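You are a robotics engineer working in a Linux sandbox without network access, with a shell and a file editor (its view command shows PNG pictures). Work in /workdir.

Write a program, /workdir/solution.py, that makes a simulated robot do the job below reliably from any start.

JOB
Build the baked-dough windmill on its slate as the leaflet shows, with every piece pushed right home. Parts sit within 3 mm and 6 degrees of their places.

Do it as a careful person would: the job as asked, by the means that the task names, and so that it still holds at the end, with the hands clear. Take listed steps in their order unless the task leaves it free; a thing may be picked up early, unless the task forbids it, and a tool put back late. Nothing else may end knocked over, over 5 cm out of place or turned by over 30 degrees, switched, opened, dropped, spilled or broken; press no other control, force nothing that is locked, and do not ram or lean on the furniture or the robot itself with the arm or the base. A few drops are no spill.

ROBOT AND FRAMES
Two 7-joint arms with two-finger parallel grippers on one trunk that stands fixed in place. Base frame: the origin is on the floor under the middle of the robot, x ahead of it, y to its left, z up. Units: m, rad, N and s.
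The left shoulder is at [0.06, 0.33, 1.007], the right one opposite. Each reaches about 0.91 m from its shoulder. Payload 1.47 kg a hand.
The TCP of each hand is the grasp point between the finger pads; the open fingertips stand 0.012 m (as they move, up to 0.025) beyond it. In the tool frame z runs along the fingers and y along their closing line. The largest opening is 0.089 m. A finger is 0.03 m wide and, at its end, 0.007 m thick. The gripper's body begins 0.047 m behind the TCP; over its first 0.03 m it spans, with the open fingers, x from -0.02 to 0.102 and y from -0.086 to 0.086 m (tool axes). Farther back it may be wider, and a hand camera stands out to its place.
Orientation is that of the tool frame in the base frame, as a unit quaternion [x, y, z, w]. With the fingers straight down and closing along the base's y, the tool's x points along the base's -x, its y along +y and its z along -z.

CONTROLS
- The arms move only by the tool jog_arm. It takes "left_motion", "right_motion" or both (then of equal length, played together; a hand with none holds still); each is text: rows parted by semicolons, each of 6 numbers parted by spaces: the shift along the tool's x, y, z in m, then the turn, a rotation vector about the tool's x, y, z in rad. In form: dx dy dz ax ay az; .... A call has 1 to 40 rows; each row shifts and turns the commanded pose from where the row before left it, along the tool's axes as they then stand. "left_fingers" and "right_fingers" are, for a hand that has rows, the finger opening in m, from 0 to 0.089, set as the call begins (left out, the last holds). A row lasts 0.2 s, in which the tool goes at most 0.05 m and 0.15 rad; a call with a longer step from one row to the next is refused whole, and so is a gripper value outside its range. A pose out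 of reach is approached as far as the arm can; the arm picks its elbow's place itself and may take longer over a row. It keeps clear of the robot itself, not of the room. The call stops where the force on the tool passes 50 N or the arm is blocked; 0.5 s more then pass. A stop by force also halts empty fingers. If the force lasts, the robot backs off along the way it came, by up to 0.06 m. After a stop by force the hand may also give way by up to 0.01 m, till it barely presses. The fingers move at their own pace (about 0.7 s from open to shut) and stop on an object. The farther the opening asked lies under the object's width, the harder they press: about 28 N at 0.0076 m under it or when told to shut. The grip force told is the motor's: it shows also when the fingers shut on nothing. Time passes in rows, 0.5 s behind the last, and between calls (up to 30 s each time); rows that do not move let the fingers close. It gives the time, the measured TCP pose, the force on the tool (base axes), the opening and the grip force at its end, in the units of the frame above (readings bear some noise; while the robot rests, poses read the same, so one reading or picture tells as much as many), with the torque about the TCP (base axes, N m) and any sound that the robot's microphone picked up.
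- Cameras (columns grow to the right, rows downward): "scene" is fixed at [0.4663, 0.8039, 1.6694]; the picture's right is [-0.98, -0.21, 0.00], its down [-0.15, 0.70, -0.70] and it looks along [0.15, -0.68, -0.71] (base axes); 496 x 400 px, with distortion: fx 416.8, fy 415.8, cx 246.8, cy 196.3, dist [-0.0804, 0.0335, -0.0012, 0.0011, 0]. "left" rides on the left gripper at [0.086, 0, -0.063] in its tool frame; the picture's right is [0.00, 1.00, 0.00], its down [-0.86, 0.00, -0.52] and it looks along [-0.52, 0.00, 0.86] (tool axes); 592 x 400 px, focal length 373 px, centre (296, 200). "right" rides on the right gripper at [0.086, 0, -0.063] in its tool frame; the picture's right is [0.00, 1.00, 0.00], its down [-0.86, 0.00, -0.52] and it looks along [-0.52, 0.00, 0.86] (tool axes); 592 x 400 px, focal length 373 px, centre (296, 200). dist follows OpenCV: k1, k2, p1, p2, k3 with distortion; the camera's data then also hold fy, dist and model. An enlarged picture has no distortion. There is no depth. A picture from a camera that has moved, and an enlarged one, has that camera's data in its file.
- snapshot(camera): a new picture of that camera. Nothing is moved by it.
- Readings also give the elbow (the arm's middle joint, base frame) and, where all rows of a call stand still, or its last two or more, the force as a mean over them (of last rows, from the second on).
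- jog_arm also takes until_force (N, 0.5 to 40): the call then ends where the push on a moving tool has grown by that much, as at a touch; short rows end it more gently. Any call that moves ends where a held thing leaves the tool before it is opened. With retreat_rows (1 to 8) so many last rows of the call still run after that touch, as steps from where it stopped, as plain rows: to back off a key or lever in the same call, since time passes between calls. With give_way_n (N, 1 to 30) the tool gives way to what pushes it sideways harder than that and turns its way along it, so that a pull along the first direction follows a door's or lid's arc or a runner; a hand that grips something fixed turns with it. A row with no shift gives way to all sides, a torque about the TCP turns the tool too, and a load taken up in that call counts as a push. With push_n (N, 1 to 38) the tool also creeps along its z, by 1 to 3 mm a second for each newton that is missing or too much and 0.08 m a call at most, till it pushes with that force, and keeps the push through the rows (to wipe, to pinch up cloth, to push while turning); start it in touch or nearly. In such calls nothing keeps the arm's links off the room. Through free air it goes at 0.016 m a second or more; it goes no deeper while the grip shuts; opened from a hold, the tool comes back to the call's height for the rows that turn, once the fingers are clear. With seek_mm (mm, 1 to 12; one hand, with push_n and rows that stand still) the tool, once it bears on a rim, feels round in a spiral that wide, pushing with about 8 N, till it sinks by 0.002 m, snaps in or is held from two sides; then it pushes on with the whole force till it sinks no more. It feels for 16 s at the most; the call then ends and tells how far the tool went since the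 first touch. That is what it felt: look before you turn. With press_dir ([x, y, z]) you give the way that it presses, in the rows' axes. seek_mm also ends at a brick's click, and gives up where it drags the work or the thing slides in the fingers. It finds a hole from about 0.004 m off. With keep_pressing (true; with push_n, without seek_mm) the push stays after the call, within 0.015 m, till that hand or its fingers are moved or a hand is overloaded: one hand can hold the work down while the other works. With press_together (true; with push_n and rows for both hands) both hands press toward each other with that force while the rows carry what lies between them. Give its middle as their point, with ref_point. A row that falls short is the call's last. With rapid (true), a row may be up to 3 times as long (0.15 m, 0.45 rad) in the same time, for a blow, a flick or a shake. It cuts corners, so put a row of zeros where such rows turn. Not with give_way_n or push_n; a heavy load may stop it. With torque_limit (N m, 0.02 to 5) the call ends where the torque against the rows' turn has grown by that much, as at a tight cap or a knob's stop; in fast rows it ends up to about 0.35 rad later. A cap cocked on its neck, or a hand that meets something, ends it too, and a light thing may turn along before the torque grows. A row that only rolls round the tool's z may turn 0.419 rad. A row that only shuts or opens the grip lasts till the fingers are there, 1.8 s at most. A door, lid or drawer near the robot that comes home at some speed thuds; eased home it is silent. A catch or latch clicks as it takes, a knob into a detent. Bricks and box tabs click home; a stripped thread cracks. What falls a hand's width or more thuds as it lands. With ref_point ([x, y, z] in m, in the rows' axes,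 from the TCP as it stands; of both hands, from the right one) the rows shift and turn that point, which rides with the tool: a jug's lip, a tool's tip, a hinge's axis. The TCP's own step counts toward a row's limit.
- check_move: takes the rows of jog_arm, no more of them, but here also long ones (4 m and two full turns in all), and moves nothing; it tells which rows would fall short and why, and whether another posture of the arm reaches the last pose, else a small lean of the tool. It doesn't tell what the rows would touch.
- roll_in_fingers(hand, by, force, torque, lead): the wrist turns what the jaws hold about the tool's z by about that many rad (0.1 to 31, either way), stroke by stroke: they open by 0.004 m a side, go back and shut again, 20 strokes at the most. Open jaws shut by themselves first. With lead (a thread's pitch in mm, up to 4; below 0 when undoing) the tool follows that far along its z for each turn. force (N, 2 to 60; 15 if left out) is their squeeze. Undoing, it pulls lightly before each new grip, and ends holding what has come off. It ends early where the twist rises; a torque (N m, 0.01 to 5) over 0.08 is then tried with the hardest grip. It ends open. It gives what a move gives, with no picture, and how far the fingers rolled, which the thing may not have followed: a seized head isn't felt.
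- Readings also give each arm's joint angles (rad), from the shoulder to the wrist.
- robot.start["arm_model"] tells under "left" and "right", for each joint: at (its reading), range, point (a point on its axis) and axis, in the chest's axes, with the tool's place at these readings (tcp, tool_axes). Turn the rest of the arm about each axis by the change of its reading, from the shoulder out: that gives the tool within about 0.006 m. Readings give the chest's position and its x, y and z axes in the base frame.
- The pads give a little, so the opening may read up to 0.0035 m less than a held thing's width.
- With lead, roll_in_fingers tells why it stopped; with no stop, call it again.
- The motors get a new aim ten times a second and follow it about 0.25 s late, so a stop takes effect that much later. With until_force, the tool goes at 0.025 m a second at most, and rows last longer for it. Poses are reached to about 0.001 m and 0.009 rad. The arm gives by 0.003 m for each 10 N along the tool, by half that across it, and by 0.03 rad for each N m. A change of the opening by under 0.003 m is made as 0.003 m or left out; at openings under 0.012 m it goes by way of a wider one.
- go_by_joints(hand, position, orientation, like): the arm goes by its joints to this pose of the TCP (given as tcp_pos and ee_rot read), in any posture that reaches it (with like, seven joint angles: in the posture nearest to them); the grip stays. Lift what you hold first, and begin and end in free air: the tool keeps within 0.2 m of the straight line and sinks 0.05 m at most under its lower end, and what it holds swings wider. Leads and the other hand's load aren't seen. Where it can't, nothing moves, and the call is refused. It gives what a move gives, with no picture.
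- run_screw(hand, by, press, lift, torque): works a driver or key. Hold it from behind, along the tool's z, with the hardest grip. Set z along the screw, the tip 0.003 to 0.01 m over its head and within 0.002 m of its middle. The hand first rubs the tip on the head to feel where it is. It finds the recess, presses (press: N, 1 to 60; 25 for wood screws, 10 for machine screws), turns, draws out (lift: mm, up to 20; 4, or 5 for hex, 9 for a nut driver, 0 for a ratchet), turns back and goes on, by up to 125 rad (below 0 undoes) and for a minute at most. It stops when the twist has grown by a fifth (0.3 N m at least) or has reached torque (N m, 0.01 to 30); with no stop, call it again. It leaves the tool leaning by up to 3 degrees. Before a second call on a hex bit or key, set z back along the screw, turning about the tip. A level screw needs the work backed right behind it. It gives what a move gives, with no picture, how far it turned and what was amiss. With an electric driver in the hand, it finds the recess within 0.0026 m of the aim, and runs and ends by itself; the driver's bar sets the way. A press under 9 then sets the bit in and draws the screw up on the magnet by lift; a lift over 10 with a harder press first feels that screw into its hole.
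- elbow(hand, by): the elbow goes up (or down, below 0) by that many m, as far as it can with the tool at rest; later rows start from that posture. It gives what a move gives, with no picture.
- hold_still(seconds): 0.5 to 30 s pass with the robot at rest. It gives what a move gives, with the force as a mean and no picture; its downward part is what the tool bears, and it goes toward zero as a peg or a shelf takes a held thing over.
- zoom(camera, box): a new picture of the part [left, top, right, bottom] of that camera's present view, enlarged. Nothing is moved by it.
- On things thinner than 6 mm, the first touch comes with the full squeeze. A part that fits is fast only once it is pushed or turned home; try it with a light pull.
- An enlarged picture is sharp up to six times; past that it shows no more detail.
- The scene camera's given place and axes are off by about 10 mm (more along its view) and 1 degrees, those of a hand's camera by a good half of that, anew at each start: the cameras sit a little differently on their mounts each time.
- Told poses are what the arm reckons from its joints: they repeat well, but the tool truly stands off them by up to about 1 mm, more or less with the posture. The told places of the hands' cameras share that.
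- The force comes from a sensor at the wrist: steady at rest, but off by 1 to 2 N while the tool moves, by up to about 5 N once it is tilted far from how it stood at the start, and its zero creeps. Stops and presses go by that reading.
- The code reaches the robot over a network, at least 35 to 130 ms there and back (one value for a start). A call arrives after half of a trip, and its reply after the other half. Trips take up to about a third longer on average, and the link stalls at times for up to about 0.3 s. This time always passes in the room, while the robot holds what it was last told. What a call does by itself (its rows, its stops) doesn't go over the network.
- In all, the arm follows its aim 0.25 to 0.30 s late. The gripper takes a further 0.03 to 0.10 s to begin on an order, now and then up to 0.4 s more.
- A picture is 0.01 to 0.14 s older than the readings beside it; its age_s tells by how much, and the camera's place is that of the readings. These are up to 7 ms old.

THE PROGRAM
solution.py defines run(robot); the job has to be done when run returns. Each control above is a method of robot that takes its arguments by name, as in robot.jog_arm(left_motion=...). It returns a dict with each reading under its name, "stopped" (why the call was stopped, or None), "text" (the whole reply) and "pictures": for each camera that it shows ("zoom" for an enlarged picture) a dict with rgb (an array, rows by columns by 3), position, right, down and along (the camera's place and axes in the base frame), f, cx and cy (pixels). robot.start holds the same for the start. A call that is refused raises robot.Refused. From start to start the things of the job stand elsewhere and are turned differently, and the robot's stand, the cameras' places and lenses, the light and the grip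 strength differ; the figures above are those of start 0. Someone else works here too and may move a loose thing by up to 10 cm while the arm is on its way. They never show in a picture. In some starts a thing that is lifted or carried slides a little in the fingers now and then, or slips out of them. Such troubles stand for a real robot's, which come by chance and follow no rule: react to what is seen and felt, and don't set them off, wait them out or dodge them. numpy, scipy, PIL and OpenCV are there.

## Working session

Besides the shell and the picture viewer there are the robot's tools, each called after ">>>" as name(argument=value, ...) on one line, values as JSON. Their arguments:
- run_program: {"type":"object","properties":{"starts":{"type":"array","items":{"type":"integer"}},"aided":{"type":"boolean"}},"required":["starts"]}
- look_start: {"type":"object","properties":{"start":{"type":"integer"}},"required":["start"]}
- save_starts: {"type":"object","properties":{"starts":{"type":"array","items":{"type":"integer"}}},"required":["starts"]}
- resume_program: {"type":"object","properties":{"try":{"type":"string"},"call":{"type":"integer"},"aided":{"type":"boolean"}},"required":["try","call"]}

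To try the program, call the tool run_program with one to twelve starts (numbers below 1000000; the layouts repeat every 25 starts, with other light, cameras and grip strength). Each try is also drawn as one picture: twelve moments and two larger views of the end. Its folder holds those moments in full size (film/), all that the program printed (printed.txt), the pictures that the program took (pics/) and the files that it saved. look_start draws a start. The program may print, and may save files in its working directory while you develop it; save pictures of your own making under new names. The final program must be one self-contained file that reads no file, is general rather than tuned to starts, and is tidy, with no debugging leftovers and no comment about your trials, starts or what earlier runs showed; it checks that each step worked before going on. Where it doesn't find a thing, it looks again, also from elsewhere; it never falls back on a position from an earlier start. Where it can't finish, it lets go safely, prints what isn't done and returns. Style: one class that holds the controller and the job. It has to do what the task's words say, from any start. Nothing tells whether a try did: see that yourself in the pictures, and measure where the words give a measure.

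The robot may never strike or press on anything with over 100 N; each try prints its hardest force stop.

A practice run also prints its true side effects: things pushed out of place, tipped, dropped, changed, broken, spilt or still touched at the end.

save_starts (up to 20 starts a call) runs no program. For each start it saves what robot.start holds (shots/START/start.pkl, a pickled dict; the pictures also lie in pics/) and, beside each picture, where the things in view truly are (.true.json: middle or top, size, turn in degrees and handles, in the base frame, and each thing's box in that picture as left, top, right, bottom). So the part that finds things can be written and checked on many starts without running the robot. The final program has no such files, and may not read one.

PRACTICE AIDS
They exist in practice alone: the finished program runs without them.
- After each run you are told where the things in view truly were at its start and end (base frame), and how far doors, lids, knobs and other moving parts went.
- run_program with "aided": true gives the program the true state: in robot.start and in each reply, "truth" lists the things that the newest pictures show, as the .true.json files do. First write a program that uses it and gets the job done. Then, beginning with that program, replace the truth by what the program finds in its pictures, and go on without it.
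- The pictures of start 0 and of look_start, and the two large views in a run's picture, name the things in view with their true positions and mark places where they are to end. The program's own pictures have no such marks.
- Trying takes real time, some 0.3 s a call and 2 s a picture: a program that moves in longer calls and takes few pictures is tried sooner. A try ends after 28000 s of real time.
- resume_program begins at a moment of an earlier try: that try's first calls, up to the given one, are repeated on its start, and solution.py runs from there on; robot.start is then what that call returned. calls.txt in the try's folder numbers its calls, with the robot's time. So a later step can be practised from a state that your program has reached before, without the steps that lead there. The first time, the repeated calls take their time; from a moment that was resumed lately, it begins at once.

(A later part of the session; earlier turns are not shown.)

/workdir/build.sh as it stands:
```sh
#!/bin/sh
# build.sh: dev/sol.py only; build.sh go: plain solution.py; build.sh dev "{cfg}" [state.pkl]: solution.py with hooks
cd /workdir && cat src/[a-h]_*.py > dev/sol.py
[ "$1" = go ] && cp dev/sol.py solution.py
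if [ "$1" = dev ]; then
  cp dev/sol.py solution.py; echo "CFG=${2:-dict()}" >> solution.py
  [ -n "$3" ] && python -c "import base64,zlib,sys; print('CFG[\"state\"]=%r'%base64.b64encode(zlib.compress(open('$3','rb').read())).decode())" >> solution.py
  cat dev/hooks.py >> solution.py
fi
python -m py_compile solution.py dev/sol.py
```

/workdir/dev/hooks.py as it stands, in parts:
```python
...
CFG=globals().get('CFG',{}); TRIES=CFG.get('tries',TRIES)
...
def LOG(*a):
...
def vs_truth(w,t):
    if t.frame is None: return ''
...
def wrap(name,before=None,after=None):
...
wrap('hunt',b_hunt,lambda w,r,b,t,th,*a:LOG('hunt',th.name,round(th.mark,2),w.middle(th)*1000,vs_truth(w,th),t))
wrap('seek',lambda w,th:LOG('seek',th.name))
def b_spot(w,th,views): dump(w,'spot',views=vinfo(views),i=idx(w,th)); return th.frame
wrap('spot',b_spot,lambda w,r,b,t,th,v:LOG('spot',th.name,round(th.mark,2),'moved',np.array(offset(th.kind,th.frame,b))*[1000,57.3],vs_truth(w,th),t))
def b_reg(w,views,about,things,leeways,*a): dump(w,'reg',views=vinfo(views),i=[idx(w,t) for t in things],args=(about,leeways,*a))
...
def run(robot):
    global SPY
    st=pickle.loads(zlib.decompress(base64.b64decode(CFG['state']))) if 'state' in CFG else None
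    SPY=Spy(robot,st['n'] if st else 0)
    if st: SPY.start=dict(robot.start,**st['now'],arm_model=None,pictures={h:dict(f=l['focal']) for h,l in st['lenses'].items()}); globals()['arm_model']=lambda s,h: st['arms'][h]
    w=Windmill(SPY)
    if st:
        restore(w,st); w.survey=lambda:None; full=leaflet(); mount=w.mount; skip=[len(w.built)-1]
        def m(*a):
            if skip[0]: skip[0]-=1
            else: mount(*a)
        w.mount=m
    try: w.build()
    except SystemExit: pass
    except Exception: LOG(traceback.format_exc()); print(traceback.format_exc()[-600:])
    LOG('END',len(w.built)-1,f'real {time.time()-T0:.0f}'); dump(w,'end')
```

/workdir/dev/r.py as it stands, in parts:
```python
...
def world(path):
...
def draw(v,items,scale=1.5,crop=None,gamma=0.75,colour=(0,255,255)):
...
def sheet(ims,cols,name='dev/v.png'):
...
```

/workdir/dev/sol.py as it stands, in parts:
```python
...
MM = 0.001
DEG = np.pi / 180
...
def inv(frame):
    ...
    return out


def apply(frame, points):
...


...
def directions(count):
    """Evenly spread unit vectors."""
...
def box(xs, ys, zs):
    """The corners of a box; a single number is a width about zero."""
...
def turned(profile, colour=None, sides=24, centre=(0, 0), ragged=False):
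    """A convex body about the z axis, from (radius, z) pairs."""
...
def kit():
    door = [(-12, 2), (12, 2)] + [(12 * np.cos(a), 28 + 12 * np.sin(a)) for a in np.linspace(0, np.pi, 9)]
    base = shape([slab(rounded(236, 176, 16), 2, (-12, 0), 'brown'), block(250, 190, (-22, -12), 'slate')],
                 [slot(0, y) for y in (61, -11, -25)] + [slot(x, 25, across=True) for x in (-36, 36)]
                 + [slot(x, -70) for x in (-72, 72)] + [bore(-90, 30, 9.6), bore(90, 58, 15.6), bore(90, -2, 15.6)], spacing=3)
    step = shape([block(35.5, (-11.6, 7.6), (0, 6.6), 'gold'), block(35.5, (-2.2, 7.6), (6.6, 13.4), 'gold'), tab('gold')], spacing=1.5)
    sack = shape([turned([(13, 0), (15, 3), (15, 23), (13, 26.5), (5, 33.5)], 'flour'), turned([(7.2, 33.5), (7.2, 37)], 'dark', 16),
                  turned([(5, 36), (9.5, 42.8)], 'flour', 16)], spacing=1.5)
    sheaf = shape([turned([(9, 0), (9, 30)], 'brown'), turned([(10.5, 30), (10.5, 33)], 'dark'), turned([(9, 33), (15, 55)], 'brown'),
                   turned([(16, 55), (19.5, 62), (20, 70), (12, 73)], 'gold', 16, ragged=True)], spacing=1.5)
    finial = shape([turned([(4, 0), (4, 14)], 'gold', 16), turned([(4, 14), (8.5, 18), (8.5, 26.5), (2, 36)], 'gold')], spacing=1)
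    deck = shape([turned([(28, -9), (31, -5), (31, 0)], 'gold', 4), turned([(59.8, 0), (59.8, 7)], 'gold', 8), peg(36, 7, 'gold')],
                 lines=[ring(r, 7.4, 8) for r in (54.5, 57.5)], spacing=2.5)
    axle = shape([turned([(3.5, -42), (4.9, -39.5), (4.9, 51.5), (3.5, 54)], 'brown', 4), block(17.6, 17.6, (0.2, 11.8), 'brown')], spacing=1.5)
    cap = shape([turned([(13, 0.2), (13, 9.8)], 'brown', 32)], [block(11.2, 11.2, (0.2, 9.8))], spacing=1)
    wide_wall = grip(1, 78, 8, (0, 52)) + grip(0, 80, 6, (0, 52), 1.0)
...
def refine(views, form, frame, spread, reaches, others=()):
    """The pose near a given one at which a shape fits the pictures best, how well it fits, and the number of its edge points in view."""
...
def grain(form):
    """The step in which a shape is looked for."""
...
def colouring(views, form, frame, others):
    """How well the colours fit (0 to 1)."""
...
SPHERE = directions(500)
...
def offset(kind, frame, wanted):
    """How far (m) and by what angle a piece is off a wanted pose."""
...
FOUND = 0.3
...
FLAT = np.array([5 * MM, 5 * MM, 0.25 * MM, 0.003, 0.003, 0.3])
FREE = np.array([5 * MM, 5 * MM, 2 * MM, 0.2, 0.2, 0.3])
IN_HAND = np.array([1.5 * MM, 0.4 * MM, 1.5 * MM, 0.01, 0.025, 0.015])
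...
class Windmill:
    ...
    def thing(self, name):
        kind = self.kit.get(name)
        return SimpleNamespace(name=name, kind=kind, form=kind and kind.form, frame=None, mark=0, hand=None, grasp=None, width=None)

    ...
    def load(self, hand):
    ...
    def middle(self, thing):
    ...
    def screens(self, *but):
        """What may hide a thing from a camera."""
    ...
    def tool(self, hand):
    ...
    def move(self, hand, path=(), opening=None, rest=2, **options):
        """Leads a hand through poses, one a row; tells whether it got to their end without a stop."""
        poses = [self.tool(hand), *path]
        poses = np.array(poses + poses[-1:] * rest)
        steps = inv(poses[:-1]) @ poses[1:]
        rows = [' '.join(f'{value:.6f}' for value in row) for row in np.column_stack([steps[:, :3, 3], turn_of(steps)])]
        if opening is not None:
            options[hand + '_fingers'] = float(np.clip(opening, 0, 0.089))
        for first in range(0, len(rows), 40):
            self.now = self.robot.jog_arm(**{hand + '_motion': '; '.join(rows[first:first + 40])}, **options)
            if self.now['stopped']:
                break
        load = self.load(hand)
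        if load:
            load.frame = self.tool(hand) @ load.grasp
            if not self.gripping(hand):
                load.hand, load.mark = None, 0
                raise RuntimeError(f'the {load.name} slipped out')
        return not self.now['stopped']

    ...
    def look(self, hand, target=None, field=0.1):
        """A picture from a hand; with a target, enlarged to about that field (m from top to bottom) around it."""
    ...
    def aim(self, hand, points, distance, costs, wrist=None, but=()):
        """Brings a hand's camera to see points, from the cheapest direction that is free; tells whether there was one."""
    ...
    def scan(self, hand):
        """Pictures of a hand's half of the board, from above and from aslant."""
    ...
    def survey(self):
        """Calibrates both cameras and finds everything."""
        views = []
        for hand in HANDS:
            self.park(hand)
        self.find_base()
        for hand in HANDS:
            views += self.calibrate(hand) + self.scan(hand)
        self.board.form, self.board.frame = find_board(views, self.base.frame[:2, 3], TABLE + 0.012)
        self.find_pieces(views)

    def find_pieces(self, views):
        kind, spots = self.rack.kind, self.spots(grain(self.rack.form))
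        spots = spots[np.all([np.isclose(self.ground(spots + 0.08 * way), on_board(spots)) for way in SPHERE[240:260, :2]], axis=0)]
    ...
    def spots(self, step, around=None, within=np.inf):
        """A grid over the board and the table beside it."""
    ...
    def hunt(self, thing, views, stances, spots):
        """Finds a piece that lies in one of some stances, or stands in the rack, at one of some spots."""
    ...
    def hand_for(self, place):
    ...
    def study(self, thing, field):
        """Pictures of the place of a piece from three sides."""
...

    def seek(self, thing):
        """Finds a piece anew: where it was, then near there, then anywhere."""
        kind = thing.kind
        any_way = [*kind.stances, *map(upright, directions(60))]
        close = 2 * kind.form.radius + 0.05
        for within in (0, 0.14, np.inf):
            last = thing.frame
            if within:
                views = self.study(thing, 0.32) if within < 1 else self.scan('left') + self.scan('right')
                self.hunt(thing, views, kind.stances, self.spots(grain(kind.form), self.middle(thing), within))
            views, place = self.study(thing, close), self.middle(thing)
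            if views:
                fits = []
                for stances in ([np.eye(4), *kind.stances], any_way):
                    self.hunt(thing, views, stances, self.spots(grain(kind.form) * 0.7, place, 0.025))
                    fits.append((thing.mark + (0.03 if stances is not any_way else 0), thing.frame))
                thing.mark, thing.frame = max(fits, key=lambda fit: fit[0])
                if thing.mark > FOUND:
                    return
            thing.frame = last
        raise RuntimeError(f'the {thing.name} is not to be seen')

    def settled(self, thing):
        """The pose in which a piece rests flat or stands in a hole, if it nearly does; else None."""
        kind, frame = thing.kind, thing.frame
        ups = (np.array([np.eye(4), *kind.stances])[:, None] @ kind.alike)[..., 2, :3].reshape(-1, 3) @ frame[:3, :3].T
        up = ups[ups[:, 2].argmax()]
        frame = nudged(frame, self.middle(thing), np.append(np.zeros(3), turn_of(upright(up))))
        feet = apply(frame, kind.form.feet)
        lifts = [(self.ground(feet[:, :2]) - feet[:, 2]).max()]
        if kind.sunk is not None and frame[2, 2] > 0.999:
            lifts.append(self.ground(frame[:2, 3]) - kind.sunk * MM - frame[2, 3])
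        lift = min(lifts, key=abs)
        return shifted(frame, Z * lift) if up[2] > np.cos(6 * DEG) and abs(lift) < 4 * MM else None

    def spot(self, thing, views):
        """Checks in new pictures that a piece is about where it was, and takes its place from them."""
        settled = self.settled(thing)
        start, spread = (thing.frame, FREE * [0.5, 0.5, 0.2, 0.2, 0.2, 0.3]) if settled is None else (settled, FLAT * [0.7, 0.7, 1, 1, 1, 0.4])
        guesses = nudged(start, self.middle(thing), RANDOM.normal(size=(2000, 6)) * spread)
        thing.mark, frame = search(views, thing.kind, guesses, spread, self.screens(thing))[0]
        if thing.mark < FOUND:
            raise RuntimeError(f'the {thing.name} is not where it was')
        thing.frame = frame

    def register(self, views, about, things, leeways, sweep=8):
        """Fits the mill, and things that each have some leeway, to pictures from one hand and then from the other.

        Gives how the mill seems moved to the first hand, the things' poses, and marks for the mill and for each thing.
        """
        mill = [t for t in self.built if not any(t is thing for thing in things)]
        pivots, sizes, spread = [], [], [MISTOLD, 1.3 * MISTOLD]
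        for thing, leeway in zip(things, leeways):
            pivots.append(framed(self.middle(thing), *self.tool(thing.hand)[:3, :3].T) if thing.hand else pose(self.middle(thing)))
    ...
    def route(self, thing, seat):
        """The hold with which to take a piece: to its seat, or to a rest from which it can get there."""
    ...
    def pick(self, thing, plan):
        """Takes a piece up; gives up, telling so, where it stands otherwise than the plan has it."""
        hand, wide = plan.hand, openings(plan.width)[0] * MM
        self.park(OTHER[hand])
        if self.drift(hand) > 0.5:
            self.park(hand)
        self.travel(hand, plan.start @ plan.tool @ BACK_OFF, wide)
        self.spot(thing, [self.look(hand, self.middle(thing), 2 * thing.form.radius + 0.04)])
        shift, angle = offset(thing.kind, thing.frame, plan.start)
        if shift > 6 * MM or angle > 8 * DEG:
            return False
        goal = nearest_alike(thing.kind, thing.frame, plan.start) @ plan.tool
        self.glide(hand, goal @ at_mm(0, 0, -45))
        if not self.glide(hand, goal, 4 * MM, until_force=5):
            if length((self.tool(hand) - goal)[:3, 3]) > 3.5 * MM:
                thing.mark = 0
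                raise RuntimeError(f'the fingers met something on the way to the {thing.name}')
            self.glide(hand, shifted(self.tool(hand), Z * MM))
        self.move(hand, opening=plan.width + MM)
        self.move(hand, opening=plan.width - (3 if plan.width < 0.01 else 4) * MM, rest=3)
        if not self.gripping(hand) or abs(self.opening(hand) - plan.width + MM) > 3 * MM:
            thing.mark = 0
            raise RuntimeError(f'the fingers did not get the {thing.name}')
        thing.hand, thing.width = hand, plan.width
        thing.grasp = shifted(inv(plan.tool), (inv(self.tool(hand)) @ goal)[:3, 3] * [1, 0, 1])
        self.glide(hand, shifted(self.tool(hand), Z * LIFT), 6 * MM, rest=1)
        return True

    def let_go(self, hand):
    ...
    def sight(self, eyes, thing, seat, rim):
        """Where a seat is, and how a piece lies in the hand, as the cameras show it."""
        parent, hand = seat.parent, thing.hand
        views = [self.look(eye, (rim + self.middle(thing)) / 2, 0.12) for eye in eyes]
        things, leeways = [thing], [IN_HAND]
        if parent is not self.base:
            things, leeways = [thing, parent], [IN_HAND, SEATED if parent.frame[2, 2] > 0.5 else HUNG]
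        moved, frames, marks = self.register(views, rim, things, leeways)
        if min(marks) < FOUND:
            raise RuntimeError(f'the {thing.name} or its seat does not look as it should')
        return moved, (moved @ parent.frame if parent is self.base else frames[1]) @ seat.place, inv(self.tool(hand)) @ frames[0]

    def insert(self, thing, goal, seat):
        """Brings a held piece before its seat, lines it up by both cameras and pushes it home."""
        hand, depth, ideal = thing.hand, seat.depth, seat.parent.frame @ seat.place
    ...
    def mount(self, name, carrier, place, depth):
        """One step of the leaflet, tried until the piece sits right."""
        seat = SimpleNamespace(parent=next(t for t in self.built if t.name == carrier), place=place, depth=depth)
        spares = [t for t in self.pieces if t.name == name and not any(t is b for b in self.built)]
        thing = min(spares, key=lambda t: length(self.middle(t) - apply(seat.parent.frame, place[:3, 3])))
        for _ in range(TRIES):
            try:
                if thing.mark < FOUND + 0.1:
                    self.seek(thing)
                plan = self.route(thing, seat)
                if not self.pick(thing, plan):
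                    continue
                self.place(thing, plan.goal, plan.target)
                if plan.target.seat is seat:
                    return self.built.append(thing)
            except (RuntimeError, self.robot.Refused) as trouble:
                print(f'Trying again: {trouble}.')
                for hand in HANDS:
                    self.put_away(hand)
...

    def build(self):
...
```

```bash
cd /workdir && cat > dev/g2.py <<'EOF'
# overlay of spot states: prior pose and local refine
from r import *
ims=[]
for p in [a for a in sys.argv[1:] if a[0]!='-']:
    w,V,s=world(p); th=w.all[s['i']]; others=w.screens(th)
    st=w.settled(th); st=th.frame if st is None else st
    f,m,n=refine(V,th.form,st,np.array([2*MM,2*MM,.25*MM,.003,.003,.03]),(8,5,3,2),others)
    print(p,th.name,'local',round(m,2),n,'col',round(colouring(V,th.form,f,others),2),np.array(offset(th.kind,f,th.frame))*[1000,57.3])
    ims.append(draw(V[0],[(th.form,f,V[0].screens+others)] if '-r' not in sys.argv else [],1.0))
sheet(ims,3)
EOF
python dev/g2.py runs/019_start103/s0066_spot.pkl runs/019_start100/s0067_spot.pkl runs/019_start1/s0204_spot.pkl runs/019_start1/s0236_spot.pkl $(ls runs/019_start110/*spot.pkl | tail -4 | head -1) $(ls runs/019_start120/*spot.pkl | tail -4 | head -1)
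```

```text
runs/019_start103/s0066_spot.pkl two-window wall local 0.76 130 col 0.78 [0.7 0.2]
runs/019_start100/s0067_spot.pkl two-window wall local 0.5 47 col 0.77 [0.2 0.7]
runs/019_start1/s0204_spot.pkl wheat sheaf local 0.42 63 col 0.79 [0.3 0.2]
runs/019_start1/s0236_spot.pkl picket fence local 0.51 130 col 0.88 [0.8 0.6]
runs/019_start110/s0169_spot.pkl flour sack local 0.26 122 col 1 [0.4 0.1]
runs/019_start120/s0188_spot.pkl doorstep local 0.48 221 col 0.35 [0.6 1.6]
```

View /workdir/dev/v.png

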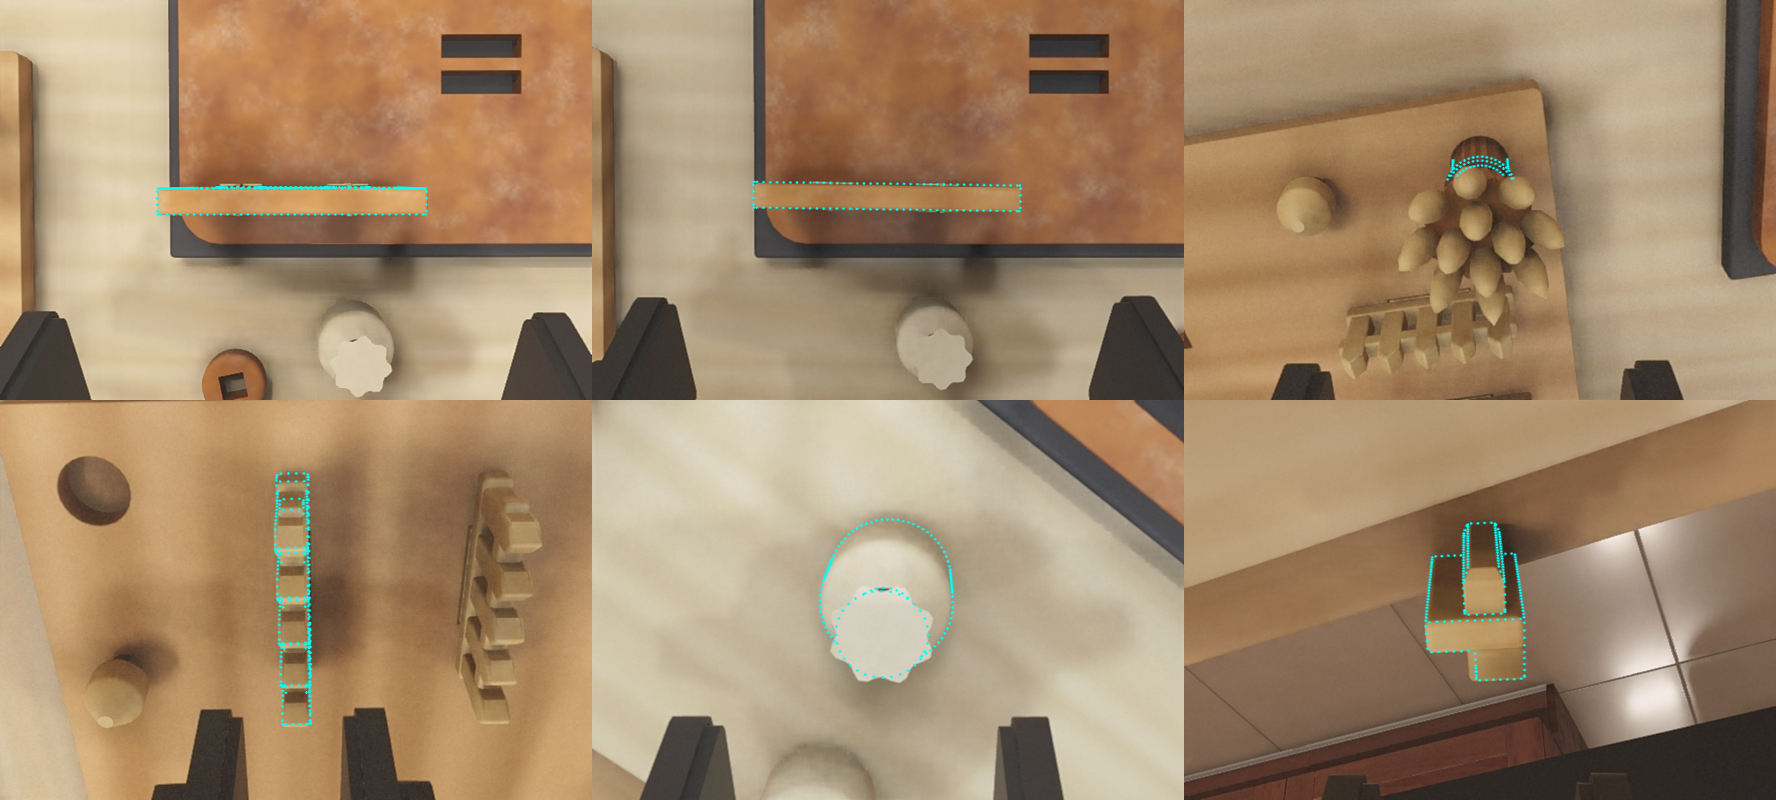

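```bash
cd /workdir
python - <<'EOF'
import re
p='src/g_main.py'; s=open(p).read()
s=s.replace("frame=None, mark=0, hand=None, grasp=None, width=None)","frame=None, mark=0, studied=False, hand=None, grasp=None, width=None)")
s=s.replace("FREE = np.array([5 * MM","NEARLY = np.array([1.5 * MM, 1.5 * MM, 0.25 * MM, 0.005, 0.005, 0.03])\nFREE = np.array([5 * MM")
a=s.index("    def seek(self, thing):"); b=s.index("    def settled(self, thing):")
s=s[:a]+'''    def tell_apart(self, one, other):
        """Looks two pieces of the same outline in the face, and swaps them if they were taken for each other."""
        margin = 0
        for thing, rival in ((one, other), (other, one)):
            hand, costs = self.hand_for(self.middle(thing)), 4 * np.abs(np.abs(SPHERE @ thing.frame[:3, 1]) - 0.7) + 4 * (SPHERE[:, 2] + 0.7) ** 2
            if self.aim(hand, apply(thing.frame, box(40, 8, (10, 40)) * MM), 0.28, costs, but=[thing]):
                views = [self.look(hand, self.middle(thing), 0.15)]
                own, swapped = (refine(views, t.form, thing.frame, NEARLY, (4, 2), self.screens(thing))[1] for t in (thing, rival))
                margin += own - swapped
        if margin < 0:
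            one.frame, other.frame = other.frame, one.frame

    def seek(self, thing):
        """Finds a piece anew: where it was, then near there, then anywhere."""
        kind = thing.kind
        for within in (0, 0.14, np.inf):
            last = thing.frame
            if within:
                views = self.study(thing, 0.32) if within < 1 else self.scan('left') + self.scan('right')
                self.hunt(thing, views, kind.stances, self.spots(grain(kind.form), self.middle(thing), within))
            views, place, others = self.study(thing, 0.2), self.middle(thing), self.screens(thing)
            if views:
                frame, mark, _ = refine(views, kind.form, thing.frame, NEARLY, (5, 3, 2, 1.5), others)
                fits = [(mark * colouring(views, kind.form, frame, others) + 0.05, frame)]
                for stances, bonus in (([np.eye(4), *kind.stances], 0.03), (list(map(upright, directions(60))), 0)):
                    self.hunt(thing, views, stances, self.spots(grain(kind.form) * 0.7, place, 0.025))
                    fits.append((thing.mark + bonus, thing.frame))
                thing.mark, thing.frame = max(fits, key=lambda fit: fit[0])
                thing.studied = thing.mark > FOUND
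                if thing.studied:
                    return
            thing.frame = last
        raise RuntimeError(f'the {thing.name} is not to be seen')

'''+s[b:]
a=s.index("    def spot(self, thing, views):"); b=s.index("    def register(self")
s=s[:a]+'''    def spot(self, thing, views):
        """Checks in new pictures that a piece is where it was, and takes its place from them."""
        frame, mark, _ = refine(views, thing.form, self.settled(thing), NEARLY, (7, 5, 3, 2), self.screens(thing))
        if mark < (FOUND / 2 if thing.studied else FOUND):
            self.lose(thing, 'does not show where it was')
        thing.frame = frame

    def lose(self, thing, trouble):
        thing.mark, thing.studied = 0, False
        raise RuntimeError(f'the {thing.name} {trouble}')

'''+s[b:]
s=s.replace('''"""The pose in which a piece rests flat or stands in a hole, if it nearly does; else None."""''','''"""The pose of a piece; where it nearly rests flat or stands in a hole, made so."""''')
s=s.replace("and abs(lift) < 4 * MM else None","and abs(lift) < 4 * MM else thing.frame")
s=s.replace('''                load.hand, load.mark = None, 0
                raise RuntimeError(f'the {load.name} slipped out')''','''                load.hand = None
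                self.lose(load, 'slipped out')''')
s=s.replace('''                thing.mark = 0
                raise RuntimeError(f'the fingers met something on the way to the {thing.name}')''','''                self.lose(thing, 'could not be reached by the fingers')''')
s=s.replace('''            thing.mark = 0
            raise RuntimeError(f'the fingers did not get the {thing.name}')
        thing.hand, thing.width = hand, plan.width''','''            self.lose(thing, 'is not between the fingers')
        thing.hand, thing.width, thing.studied = hand, plan.width, False''')
s=s.replace('''        self.spot(thing, [self.look(hand, self.middle(thing), 2 * thing.form.radius + 0.04)])
        shift, angle = offset(thing.kind, thing.frame, plan.start)
        if shift > 6 * MM or angle > 8 * DEG:
            return False
''','''        self.spot(thing, [self.look(hand)])
''')
s=s.replace('''"""Takes a piece up; gives up, telling so, where it stands otherwise than the plan has it."""''','''"""Takes a piece up."""''')
s=s.replace("6 * MM, rest=1)\n        return True\n","6 * MM, rest=1)\n")
s=s.replace('''                if thing.mark < FOUND + 0.1:
                    self.seek(thing)
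                plan = self.route(thing, seat)
                if not self.pick(thing, plan):
                    continue
''','''                if thing.mark < FOUND + 0.1 and not thing.studied:
                    self.seek(thing)
                plan = self.route(thing, seat)
                self.pick(thing, plan)
''')
s=s.replace('''        self.find_pieces(views)

''','''        self.find_pieces(views)
        self.tell_apart(*self.pieces[:2])

''')
s=s.replace('''        if min(marks) < FOUND:
            raise RuntimeError(f'the {thing.name} or its seat does not look as it should')
        return moved,''','''        if min(marks) < FOUND:
            raise RuntimeError(f'the {thing.name} or its seat does not look as it should')
        shift, angle = offset(thing.kind, frames[0], thing.frame)
        if shift > 2 * MM or angle > 3 * DEG:
            thing.frame, thing.grasp = frames[0], inv(self.tool(hand)) @ frames[0]
        return moved,''')
open(p,'w').write(s)
p='src/c_parts.py'; s=open(p).read()
s=s.replace("turned([(5, 36), (9.5, 42.8)], 'flour', 16)]","turned([(5, 36), (10.5, 42.8)], 'flour', 16, ragged=True)]")
open(p,'w').write(s)
p='dev/hooks.py'; s=open(p).read()
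s=s.replace("""    st=pickle.loads(zlib.decompress(base64.b64decode(CFG['state']))) if 'state' in CFG else None
""","""    sts=[pickle.loads(zlib.decompress(base64.b64decode(x))) for x in CFG.get('states',[])]
    st=min(sts,key=lambda x:abs(x['now']['time_s']-robot.start['time_s'])) if sts and robot.start['time_s']>1 else None
""")
s=s.replace("wrap('seek',","wrap('tell_apart',lambda w,a,b:a.frame,lambda w,r,b,t,a,o:LOG('tell_apart swapped',a.frame is not b,vs_truth(w,a)))\nwrap('seek',")
s=s.replace("LOG('spot',th.name,round(th.mark,2),","LOG('spot',th.name,round(refine(v,th.form,th.frame,NEARLY,(),w.screens(th))[1],2),")
open(p,'w').write(s)
open('build.sh','w').write('''#!/bin/sh
# build.sh: dev/sol.py only; build.sh go: plain solution.py; build.sh dev "{cfg}" [state.pkl ...]: solution.py with hooks
cd /workdir && cat src/[a-h]_*.py > dev/sol.py
[ "$1" = go ] && cp dev/sol.py solution.py
if [ "$1" = dev ]; then
  cp dev/sol.py solution.py; echo "CFG=${2:-dict()}" >> solution.py
  shift; shift
  python -c "import base64,zlib,sys; print('CFG[\\"states\\"]=%r'%[base64.b64encode(zlib.compress(open(f,'rb').read())).decode() for f in sys.argv[1:]])" "$@" >> solution.py
  cat dev/hooks.py >> solution.py
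fi
python -m py_compile solution.py dev/sol.py
''')
EOF
grep -E "STOP|free|let go|!!" runs/019_start105/log.txt | cut -c1-120 | head -20; ls runs/019_start1/*mount.pkl runs/019_start120/*mount.pkl runs/019_start110/*mount.pkl | tr '\n' ' '; ./build.sh dev "dict(tries=4)" runs/019_start1/s0232_mount.pkl runs/019_start120/$(ls runs/019_start120 | grep mount | tail -1) runs/019_start110/$(ls runs/019_start110 | grep mount | tail -1)
```

```text
  47   131s    free  [471.9 298.7 825.2] F [-0.3, -0.1, 0.1] M [0.02, -0.05, -0.02]
  64   164s    STOP  [722.8 -25.6 841.8] F [-0.5, -0.2, 0.6] M [0.05, -0.04, 0.03]
  69   169s    STOP  [722.2 -25.9 841.7] F [-0.6, 0.0, 0.2] M [0.06, -0.03, 0.04]
  77   176s    STOP  [722.5 -26.6 842. ] F [-0.5, -0.3, 0.6] M [0.07, -0.06, 0.04]
  82   181s    STOP  [721.7 -25.  841.8] F [-0.8, -0.1, 1.0] M [0.08, -0.05, 0.05]
  90   188s    STOP  [722.5 -26.8 841.9] F [-0.8, 0.0, 1.0] M [0.06, -0.06, 0.05]
 101   196s    STOP  [721.4 -25.8 841.4] F [-0.7, -0.3, 0.8] M [0.05, -0.08, 0.05]
 102   198s   !! insert the two-window wall does not go in
 114   227s     STOP  [649.7 -26.  841.9] F [-0.7, -0.2, 0.8] M [0.07, -0.04, 0.04]
 119   232s     STOP  [649.2 -26.4 841.5] F [-0.4, -0.1, 0.8] M [0.05, -0.05, 0.04]
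 124   237s     STOP  [649.3 -26.  841.8] F [-0.3, -0.3, 1.0] M [0.06, -0.07, 0.04]
 129   242s     STOP  [649.1 -25.2 842. ] F [-0.3, -0.2, 1.0] M [0.04, -0.04, 0.04]
 134   248s     STOP  [650.2 -25.7 841.7] F [-0.5, -0.3, 0.8] M [0.07, -0.04, 0.04]
 142   254s     STOP  [648.5 -25.7 841.9] F [-0.1, -0.4, 0.8] M [0.07, -0.07, 0.04]
 143   256s    !! insert the two-window wall does not go in
 143   256s   !! put_away the two-window wall does not go in
 143   256s  !! mount the two-window wall does not go in
runs/019_start1/s0041_mount.pkl runs/019_start1/s0059_mount.pkl runs/019_start1/s0081_mount.pkl runs/019_start1/s0101_mount.pkl runs/019_start1/s0126_mount.pkl runs/019_start1/s0150_mount.pkl runs/019_start1/s0175_mount.pkl runs/019_start1/s0201_mount.pkl runs/019_start1/s0232_mount.pkl runs/019_start110/s0041_mount.pkl runs/019_start110/s0058_mount.pkl runs/019_start110/s0077_mount.pkl runs/019_start110/s0119_mount.pkl runs/019_start110/s0165_mount.pkl runs/019_start120/s0044_mount.pkl runs/019_start120/s0063_mount.pkl runs/019_start120/s0100_mount.pkl runs/019_start120/s0123_mount.pkl runs/019_start120/s0141_mount.pkl runs/019_start120/s0163_mount.pkl runs/019_start120/s0185_mount.pkl 
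```

>>> resume_program(try="019_start1", call=232, aided=true)

```text
start 1: the program ran to its end; ended at 1087 s after 250 calls; force stops 0; side effects: none; picture: runs/020_start1/film.png
truly, at the start (base frame, m): windmill base middle [0.61, 0.02, 0.763], turned -90.0 degrees; door wall middle [0.422, 0.365, 0.787], turned -90.0 degrees; two-window wall middle [0.474, 0.365, 0.787], turned -90.0 degrees; one-window wall middle [0.526, 0.365, 0.787], turned -90.0 degrees; picket fence middle [0.474, 0.255, 0.778], turned -90.0 degrees; little flour sack middle [0.479, 0.139, 0.773], turned -146.0 degrees; one-window wall middle [0.578, 0.365, 0.787], turned -90.0 degrees; picket fence middle [0.526, 0.255, 0.778], turned -90.0 degrees; little flour sack middle [0.455, 0.069, 0.773], turned 118.0 degrees; doorstep middle [0.39, 0.434, 0.763], turned -173.0 degrees; wheat sheaf middle [0.578, 0.228, 0.792], turned -90.0 degrees; gallery deck middle [0.55, -0.2, 0.765], turned -90.0 degrees; large tower storey middle [0.542, -0.336, 0.772], turned 89.0 degrees; medium tower storey middle [0.425, -0.345, 0.772], turned -120.0 degrees; small tower storey middle [0.425, -0.252, 0.772], turned -90.0 degrees; dark windmill roof middle [0.443, -0.155, 0.776], turned -177.0 degrees
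truly, at the end (base frame, m): windmill base middle [0.61, 0.02, 0.763], turned -90.0 degrees; door wall middle [0.599, 0.02, 0.795], turned 90.0 degrees; two-window wall middle [0.672, 0.02, 0.795], turned 90.0 degrees; one-window wall middle [0.636, -0.017, 0.795], turned -180.0 degrees; picket fence middle [0.539, -0.052, 0.786], turned -90.0 degrees; little flour sack middle [0.609, -0.07, 0.785], turned -146.0 degrees; one-window wall middle [0.636, 0.056, 0.795], turned -180.0 degrees; little flour sack middle [0.669, -0.07, 0.785], turned 126.0 degrees; doorstep middle [0.583, 0.02, 0.776], turned -91.0 degrees; wheat sheaf middle [0.64, 0.11, 0.8], turned -101.0 degrees; gallery deck middle [0.636, 0.021, 0.831], turned -90.0 degrees; large tower storey middle [0.561, -0.331, 0.772], turned 90.0 degrees; medium tower storey middle [0.425, -0.345, 0.772], turned -120.0 degrees; small tower storey middle [0.425, -0.252, 0.772], turned -90.0 degrees; dark windmill roof middle [0.443, -0.155, 0.776], turned -177.0 degrees; finial middle [0.578, 0.284, 0.774], turned -90.0 degrees
Trying again: the large storey does not go in.
Trying again: the large storey does not go in.
Trying again: the large storey does not go in.
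Trying again: the large storey does not go in.
Stopped: the large storey could not be mounted. Not mounted: large storey, medium storey, small storey, roof, finial, axle, dark sail, light sail, hub cap.
```

```bash
cd /workdir && cut -c1-250 runs/020_start1/log.txt | grep -v TEXT | sed -n '1,75p' | awk 'NR==1||$0!=p{print} {p=$0}'
```

```text
 232   606s  ==== MOUNT picket fence real 867
 232   606s   route picket fence left final 0.2 w 8 z src [0.0, -0.0, -1.0] dst [-0.0, 0.0, -1.0] [0.2s]
 236   624s    spot picket fence 0.62 moved [1.5 0.7] err [-0.9  0.3  0.4] y90.3/-90 t0.1/0 [0.0s]
 238   629s    free  [526.  257.2 800. ] F [-0.4, -0.3, 0.6] M [0.07, -0.06, 0.0]
 241   633s   picked None o 0.0065 F 21.6 [0.2s]
 244   651s    watch ['left', 'right'] [ 0.9  0.3 -0.3] [3.0s]
 246   651s    reg2 mill 0.53 [0.  0.5 0.1][-0.2  0.  -0.1] | picket fence 0.51 [ 0.5  0.2 -0.8][0.3 0.2 0.1] err [-0.2 -1.1  0.5] y90.4/-90 t0.3/0
 248   656s    free  [541.6  94.1 807. ] F [-2.1, 0.7, 6.6] M [0.19, 0.01, 0.03]
 248   656s    let go picket fence [-2.1, 0.7, 6.6] None [541.5  93.7 785.9]
 252   660s     reg2 mill 0.53 [-0.1 -0.   0.5][-0.1  0.1  0. ] | picket fence 0.56 [ 0.6 -0.   0.4][-0.6 -0.2 -0.1] err [-0.7 -0.4  0.7] y-89.9/-90 t0.6/0
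 252   660s     reg2 mill 0.53 [-0.1 -0.1  0.6][-0.1  0.1  0. ] | picket fence 0.56 [ 0.6 -0.1  0.5][-0.5 -0.2 -0.1] err [-0.7 -0.4  0.8] y-89.9/-90 t0.6/0
 252   660s    VERIFIED picket fence
 252   660s  ==== MOUNT picket fence real 975
 252   660s   route picket fence left final 0.27 w 8 z src [0.0, 0.0, -1.0] dst [-0.0, 0.0, -1.0] [0.1s]
 256   675s    spot picket fence 0.59 moved [1.6 0.1] err [-1.   0.1  0.4] y90.5/-90 t0.1/0 [0.0s]
 258   680s    free  [474.2 256.6 799.7] F [-0.3, 0.3, 0.7] M [-0.01, -0.04, -0.01]
 261   685s   picked None o 0.0068 F 21.9 [0.3s]
 264   700s    watch ['left', 'right'] [ 1.  -0.  -0.3] [1.3s]
 266   700s    reg2 mill 0.54 [-0.2  0.5 -0.2][ 0.1  0.2 -0.1] | picket fence 0.61 [ 0.1  0.1 -0.2][ 0.1 -0.1  0.8] err [-0.1  0.1  0.3] y89.7/-90 t0.7/0
 269   702s    reg2 mill 0.49 [-0.1  0.9 -0.4][ 0.1  0.1 -0.4] | picket fence 0.59 [-0.3 -0.1  0. ][ 0.2 -0.5  0.6] err [ 0.1 -0.8  0. ] y90.6/-89 t0.3/0
 271   707s    free  [540.6 -50.3 807.7] F [-1.0, 1.0, 5.7] M [0.16, 0.02, 0.03]
 271   707s    let go picket fence [-1.0, 1.0, 5.7] None [540.4 -50.2 786.4]
 275   711s     reg2 mill 0.52 [-0.1  0.4  0.3][-0.1  0.2 -0.2] | picket fence 0.54 [-0.9 -0.1  0.2][ 0.2 -0.4  0.2] err [ 0.4 -0.4  0.5] y-89.5/-90 t0.5/0
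 275   711s     reg2 mill 0.52 [-0.1  0.4  0.4][-0.1  0.2 -0.2] | picket fence 0.54 [-0.9 -0.1  0.2][ 0.2 -0.4  0.2] err [ 0.4 -0.4  0.5] y-89.5/-90 t0.4/0
 275   711s    VERIFIED picket fence
 275   711s  ==== MOUNT gallery deck real 1080
 275   711s   route gallery deck right final 0.63 w 36 z src [-0.0, -0.01, -1.0] dst [-0.0, -0.0, -1.0] [0.1s]
 279   734s    spot gallery deck 0.77 moved [0.4 0.4] err [-0.3  0.   0.2] y-0.1/-90 t0.0/0 [0.0s]
 281   738s    free  [ 548.  -199.7  793.7] F [-0.5, 0.4, 0.3] M [-0.05, -0.07, 0.0]
 284   744s   picked None o 0.0344 F 8.7 [0.3s]
 286   756s    watch ['right', 'left'] [ 0.2 -0.9 -0.2] [0.5s]
 288   756s    reg2 mill 0.49 [-0.  -0.4 -0. ][-0.1 -0.2 -0.4] | gallery deck 0.59 [-0.2 -0.5  0.1][-0.2  0.5  0.1] err [-0.1 -0.  -0.7] y-179.3/-90 t0.4/0
 290   761s    free  [634.4  19.4 859.5] F [-0.5, -0.3, 4.7] M [-0.04, -0.15, 0.03]
 290   761s    let go gallery deck [-0.5, -0.3, 4.7] None [636.6  21.2 830.7]
 294   765s     reg2 mill 0.50 [ 0.2 -0.1  0.4][-0.1 -0.  -0.4] | gallery deck 0.66 [ 1.  -0.   0.8][-0.1 -0.1 -0.1] err [-0.   0.1  0.3] y-89.8/-90 t0.1/0
 294   765s     reg2 mill 0.49 [ 0.2 -0.1  0.4][-0.1 -0.  -0.5] | gallery deck 0.68 [1.  0.  0.9][-0.2 -0.1 -0. ] err [-0.   0.2  0.4] y-89.8/-90 t0.2/0
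 294   765s    VERIFIED gallery deck
 294   765s  ==== MOUNT large storey real 1171
 294   765s   route large storey right final 0.95 w 30 z src [-0.0, -0.0, -1.0] dst [-0.0, -0.0, -1.0] [0.1s]
 297   777s    spot large storey 0.63 moved [0.5 0.2] err [-0.7  0.1  0.3] y89.1/89 t0.1/0 [0.0s]
 299   782s    free  [ 543.6 -335.9  808.8] F [-0.4, 0.0, 0.4] M [0.01, -0.06, 0.0]
 302   787s   picked None o 0.0285 F 11.4 [0.2s]
 304   798s    watch ['right', 'left'] [ 0.4 -0.9 -0.3] [0.6s]
 306   798s    reg2 mill 0.56 [-0.1 -0.2  0.1][ 0.  -0.2 -0.4] | large storey 0.63 [-0.3 -0.5  0.1][ 0.1 -0.1 -0.1] err [-0.4  0.6 -0.8] y-179.2/90 t0.1/0 | gallery deck 0.66 [ 0.7 -0.   0.1][-0.2 -0.  -0.1] err [-0.3  0.1 -0.4] y-89.9/-90 t0.2/0
 309   800s    reg2 mill 0.56 [-0.   0.2  0.1][-0.1 -0.1 -0.4] | large storey 0.60 [ 0.1 -0.5  0.2][ 0.2 -0.5 -0.2] err [-0.2  0.2 -0.2] y-179.6/90 t0.4/0 | gallery deck 0.69 [ 0.8 -0.2  0.2][-0.1 -0.  -0.1] err [-0.2 -0.1 -0.3] y-89.9/-90 t0.1/0
 311   804s    STOP  [638.1  19.2 899.3] F [-0.4, 0.8, 0.4] M [-0.03, -0.09, -0.01]
 314   806s    reg2 mill 0.56 [ 0.  -0.1  0.1][-0.  -0.1 -0.4] | large storey 0.62 [ 0.1 -0.4  0.2][ 0.2 -0.4 -0.1] err [-0.5  0.4 -0.3] y-179.6/90 t0.3/1 | gallery deck 0.68 [ 0.8 -0.6  0.2][-0.2  0.  -0.1] err [-0.2  0.5 -0.3] y-89.9/-90 t0.2/0
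 316   810s    STOP  [637.7  19.4 899.3] F [-0.6, 0.2, 1.0] M [-0.01, -0.07, 0.0]
 319   812s    reg2 mill 0.57 [0.1 0.  0.1][-0.  -0.2 -0.4] | large storey 0.63 [ 0.2 -0.3 -0.1][ 0.3 -0.1 -0. ] err [-0.5  0.4 -0.6] y-179.7/90 t0.1/0 | gallery deck 0.68 [ 0.8 -0.5  0.3][-0.2 -0.  -0. ] err [-0.2  0.7 -0.2] y-89.8/-90 t0.2/0
 321   816s    STOP  [637.5  18.8 899.1] F [-0.6, 0.8, 0.6] M [-0.04, -0.08, -0.01]
 324   818s    reg2 mill 0.57 [0.2 0.1 0. ][-0.1 -0.1 -0.4] | large storey 0.61 [ 0.4 -0.6 -0. ][ 0.1 -0.5 -0.1] err [ 0.   0.4 -0.5] y-179.6/90 t0.3/0 | gallery deck 0.67 [ 0.7 -1.2  0.2][-0.1  0.   0. ] err [-0.3 -0.1 -0.3] y-89.7/-90 t0.1/0
 326   822s    STOP  [637.3  19.7 898.9] F [-0.3, 0.3, 1.0] M [-0.04, -0.06, 0.0]
 329   824s    reg2 mill 0.57 [0.1 0.1 0. ][-0.  -0.1 -0.4] | large storey 0.63 [ 0.3 -0.2  0.3][-0.  -0.7 -0.1] err [-0.5 -0.1 -0.7] y-179.6/90 t0.4/1 | gallery deck 0.68 [ 0.6 -0.6  0.1][-0.1  0.  -0. ] err [-0.4  0.5 -0.4] y-89.8/-90 t0.1/0
 331   828s    STOP  [638.   19.2 899.3] F [-0.7, 0.2, 1.2] M [-0.03, -0.04, 0.0]
 334   830s    reg2 mill 0.57 [-0.2  0.1 -0. ][-0.1 -0.1 -0.4] | large storey 0.61 [-0.  -0.5  0.3][ 0.  -0.6 -0.2] err [-0.7  0.1 -0.3] y-180.0/89 t0.4/1 | gallery deck 0.68 [ 0.9 -0.5  0.2][-0.1  0.  -0.1] err [-0.1  0.6 -0.3] y-89.8/-90 t0.1/0
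 336   834s    STOP  [636.5  19.3 899.1] F [-0.2, 0.3, 0.8] M [-0.03, -0.03, -0.01]
 337   836s   !! insert the large storey does not go in
 341   850s     STOP  [ 562.3 -330.7  808.9] F [-0.1, 0.3, 0.5] M [0.0, -0.09, -0.02]
 341   850s     let go large storey [-0.1, 0.3, 0.5] by force [ 560.8 -329.   772.2]
 343   854s   route large storey right final 0.95 w 30 z src [-0.0, 0.0, -1.0] dst [-0.0, -0.0, -1.0] [0.0s]
 345   855s    spot large storey 0.65 moved [0.9 0.2] err [-0.7 -0.1  0.2] y180.0/90 t0.2/0 [0.0s]
 347   860s    free  [ 562.5 -330.   808.2] F [-0.3, 0.1, 0.3] M [-0.01, -0.05, 0.0]
 350   865s   picked None o 0.0285 F 10.7 [0.1s]
 352   876s    watch ['right', 'left'] [ 0.4 -0.9 -0.3] [0.6s]
 354   876s    reg2 mill 0.56 [ 0.  -0.2  0.3][-0.  -0.1 -0.4] | large storey 0.63 [-0.5 -0.  -0.1][ 0.1 -0.5 -0. ] err [ 0.1  0.2 -0.2] y-179.2/90 t0.5/0 | gallery deck 0.67 [ 0.9 -0.1  0.1][-0.2  0.1 -0.2] err [-0.1 -0.  -0.4] y-89.9/-90 t0.2/0
 356   881s    STOP  [638.   19.6 898.9] F [-0.4, 0.7, 1.0] M [-0.07, -0.07, -0.01]
 359   883s    reg2 mill 0.58 [0.1 0.1 0.2][-0.1 -0.1 -0.4] | large storey 0.62 [ 0.2 -0.5  0.2][ 0.2 -0.5 -0.1] err [-0.1  0.5 -0.8] y-179.8/90 t0.1/1 | gallery deck 0.68 [ 0.8 -0.2  0.1][-0.1  0.  -0.1] err [-0.2 -0.1 -0.4] y-89.9/-90 t0.1/0
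 361   886s    STOP  [638.4  19.8 898.7] F [-0.4, 0.1, 0.6] M [-0.03, -0.04, 0.0]
 364   888s    reg2 mill 0.57 [0.2 0.1 0.1][-0.1 -0.1 -0.4] | large storey 0.60 [ 0.3 -0.6  0.4][ 0.1 -0.6 -0.1] err [-0.8  0.5 -1.1] y-179.8/90 t0.1/1 | gallery deck 0.67 [ 1.1 -0.1  0.1][-0.1  0.1 -0.2] err [-0.9  0.1 -0.4] y-89.9/-90 t0.1/0
 366   892s    STOP  [638.2  19.1 898.5] F [-0.3, 0.5, 0.9] M [-0.02, -0.04, -0.01]
 369   894s    reg2 mill 0.57 [ 0.1 -0.   0.1][-0.1 -0.1 -0.4] | large storey 0.62 [-0.  -0.3  0.1][ 0.1 -0.6 -0.1] err [-0.2  0.5  0.1] y-179.8/90 t0.3/1 | gallery deck 0.68 [ 1.  -0.8  0.2][-0.1  0.   0. ] err [-1.   0.3 -0.3] y-89.7/-90 t0.1/0
 371   898s    STOP  [638.   19.6 898.3] F [0.0, 0.4, 0.2] M [-0.04, -0.04, -0.01]
 374   900s    reg2 mill 0.58 [ 0.  -0.1  0.2][-0.1 -0.1 -0.4] | large storey 0.60 [-0.  -0.4 -0. ][ 0.3 -0.5 -0.1] err [-0.7  0.6 -0.4] y-179.7/90 t0.2/0 | gallery deck 0.68 [ 1.2 -0.3  0.2][-0.1  0.  -0. ] err [-0.8 -0.1 -0.3] y-89.8/-90 t0.1/0
 376   904s    STOP  [638.7  19.5 898.7] F [0.0, 0.6, 1.0] M [-0.03, -0.02, -0.01]
 379   906s    reg2 mill 0.57 [ 0.1 -0.1  0.1][-0.1 -0.1 -0.4] | large storey 0.62 [ 0.2 -0.2  0.2][ 0.2 -0.5 -0.1] err [-0.1  0.2 -0.2] y-179.7/90 t0.1/0 | gallery deck 0.68 [ 1.  -0.3  0.2][-0.1  0.  -0. ] err [-1.  -0.1 -0.3] y-89.8/-90 t0.1/0
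```

```bash
cd /workdir && head -3 runs/020_start1/calls.txt | cut -c1-150; wc -l runs/020_start1/calls.txt; grep -E "^ *(309|310|311|312) " runs/020_start1/calls.txt | cut -c1-150; cat dev/ctl.py | head -60; python dev/g1.py runs/020_start1/s0309_reg.pkl
```

```text
1 4.1 s go_by_joints
2 7.7 s go_by_joints
3 13.4 s jog_arm
482 runs/020_start1/calls.txt
309 800.7 s zoom
310 802.4 s jog_arm
311 804.4 s jog_arm
312 806.2 s jog_arm

import pickle
CAM=CAMERA
def apart(a,b): return length((a-b)[:3,3]),length(turn_of(inv(a)@b))
def outward(p,az,tilt):
    az,tilt=np.radians([az,tilt]); o=np.array([np.cos(az),np.sin(az),0])
    z=-Z*np.cos(tilt)+o*np.sin(tilt); x=o*np.cos(tilt)+Z*np.sin(tilt)
    return framed(p,x,np.cross(z,x),z)
def tip(o): return 0.012+np.sqrt(.055**2-(.035465-(.0887-o)/2)**2)-.042039
class Ctl:
    def __init__(s,robot):
        s.r=robot; s.now=robot.start
        s.arms={h:arm_model(robot.start,h) for h in ('left','right')} if 'arm_model' in robot.start else {h:arm_model(ST,h) for h in ('left','right')}
        s.cmd={h:s.tool(h) for h in s.arms}
    def tool(s,h): return pose(s.now[h+'_tcp_pos'],Rotation.from_quat(s.now[h+'_ee_rot']).as_rotvec())
    def jog(s,h,path,fingers=None,rest=1,log=None,**kw):
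        rows=[]; at=s.cmd[h]
        for T in path:
            d,a=apart(at,T); n=max(1,int(np.ceil(max(d/kw.get('_step',0.045),a/0.14)))); rv=turn_of(inv(at)@T); p0=at.copy()
            for i in range(1,n+1):
                nx=shifted(p0@pose(turn=rv*i/n),(T[:3,3]-p0[:3,3])*i/n)
                D=inv(at)@nx; rows.append([*D[:3,3],*turn_of(D)]); at=nx
        kw.pop('_step',0)
        rows+=[[0]*6]*rest
        while rows:
            a={h+'_motion':';'.join(' '.join('%.6f'%v for v in r) for r in rows[:40])}; rows=rows[40:]
            if fingers is not None: a[h+'_fingers']=fingers
            s.now=s.r.jog_arm(**a,**kw)
        s.cmd[h]=at
        e=miss(s.tool(h)[None],at[None])[0]
        if s.now['stopped'] or 'push_n' in kw or np.linalg.norm(e[:3])>0.004: s.cmd[h]=s.tool(h)
        extra=[l for l in s.now['text'].split('\n') if not l.startswith(('left_','right_','chest','time_s','left joints','right joints'))]
        if log is not None or extra: print(log,'t',s.now['time_s'],s.now[h+'_tcp_pos'],'err',(e*1000).round(1),'F',s.now[h+'_force'],'o',s.now[h+'_opening'],s.now[h+'_finger_force'],extra)
        return s.now
    def go(s,h,T,**kw):
        arm=s.arms[h]; q0=np.array(s.now[h+'_joint angles']); q1,room=posture(arm,T[None])
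        if not at_ease(arm,q1,T[None])[0]: print('NOT AT EASE',h,T[:3,3],q1.round(2),room); return False
        n=max(2,int(np.abs(q1[0]-q0).max()/0.125)); u=np.linspace(0,1,n+1)[1:,None]
        path=forward(arm,q0+u*(q1[0]-q0))[0]
        lo=np.minimum(s.tool(h)[2,3],T[2,3]); path[:,2,3]=np.maximum(path[:,2,3],lo)
        s.jog(h,list(path[:-1])+[T],**kw); return True
    def reset(s,h,T):
        q=posture(s.arms[h],T[None])[0][0]
        s.now=s.r.go_by_joints(hand=h,position=T[:3,3].tolist(),orientation=Rotation.from_matrix(T[:3,:3]).as_quat().tolist(),like=q.tolist()); s.cmd[h]=T
    def settle(s,h,T,log=None):
        for i in range(3):
            e=miss(s.tool(h)[None],T[None])[0]
            if np.linalg.norm(e[:3])<0.0002 and np.linalg.norm(e[3:])<0.003: break
            s.jog(h,[T@inv(s.tool(h))@s.cmd[h]],rest=2,log=log)
    def pic(s,h,name,pt=None,size=None):
        if pt is None: p=s.r.snapshot(camera=h)['pictures'][h]
        else:
            c=apply(inv(s.tool(h)@CAM),pt); u=296+373.3*c[0]/c[2]; v=200+373.3*c[1]/c[2]
            hh=max(34,min(200,373.3*size/c[2]/2)); w=hh*1.48; u=np.clip(u,w,592-w); v=np.clip(v,hh,400-hh)
            p=s.r.zoom(camera=h,box=[int(u-w),int(v-hh),int(u+w),int(v+hh)])['pictures']['zoom']
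        p['now']={k:v for k,v in s.now.items() if k not in('pictures','arm_model')}; p['hand']=h
        pickle.dump(p,open(name+'.pkl','wb')); return p
    def truth(s,*names):
        for t in s.r.snapshot(camera='scene').get('truth',[]):
            if t['name'] in names: print('   truth',t['name'],t['centre'],t['yaw'],t['tilt'])
reg2 mill 0.56 [-0.   0.2  0.1][-0.1 -0.1 -0.4] | large storey 0.60 [ 0.1 -0.5  0.2][ 0.2 -0.5 -0.2] err [-0.2  0.2 -0.2] y-179.6/90 t0.4/0 | gallery deck 0.69 [ 0.8 -0.2  0.2][-0.1 -0.  -0.1] err [-0.2 -0.1 -0.3] y-89.9/-90 t0.1/0
```

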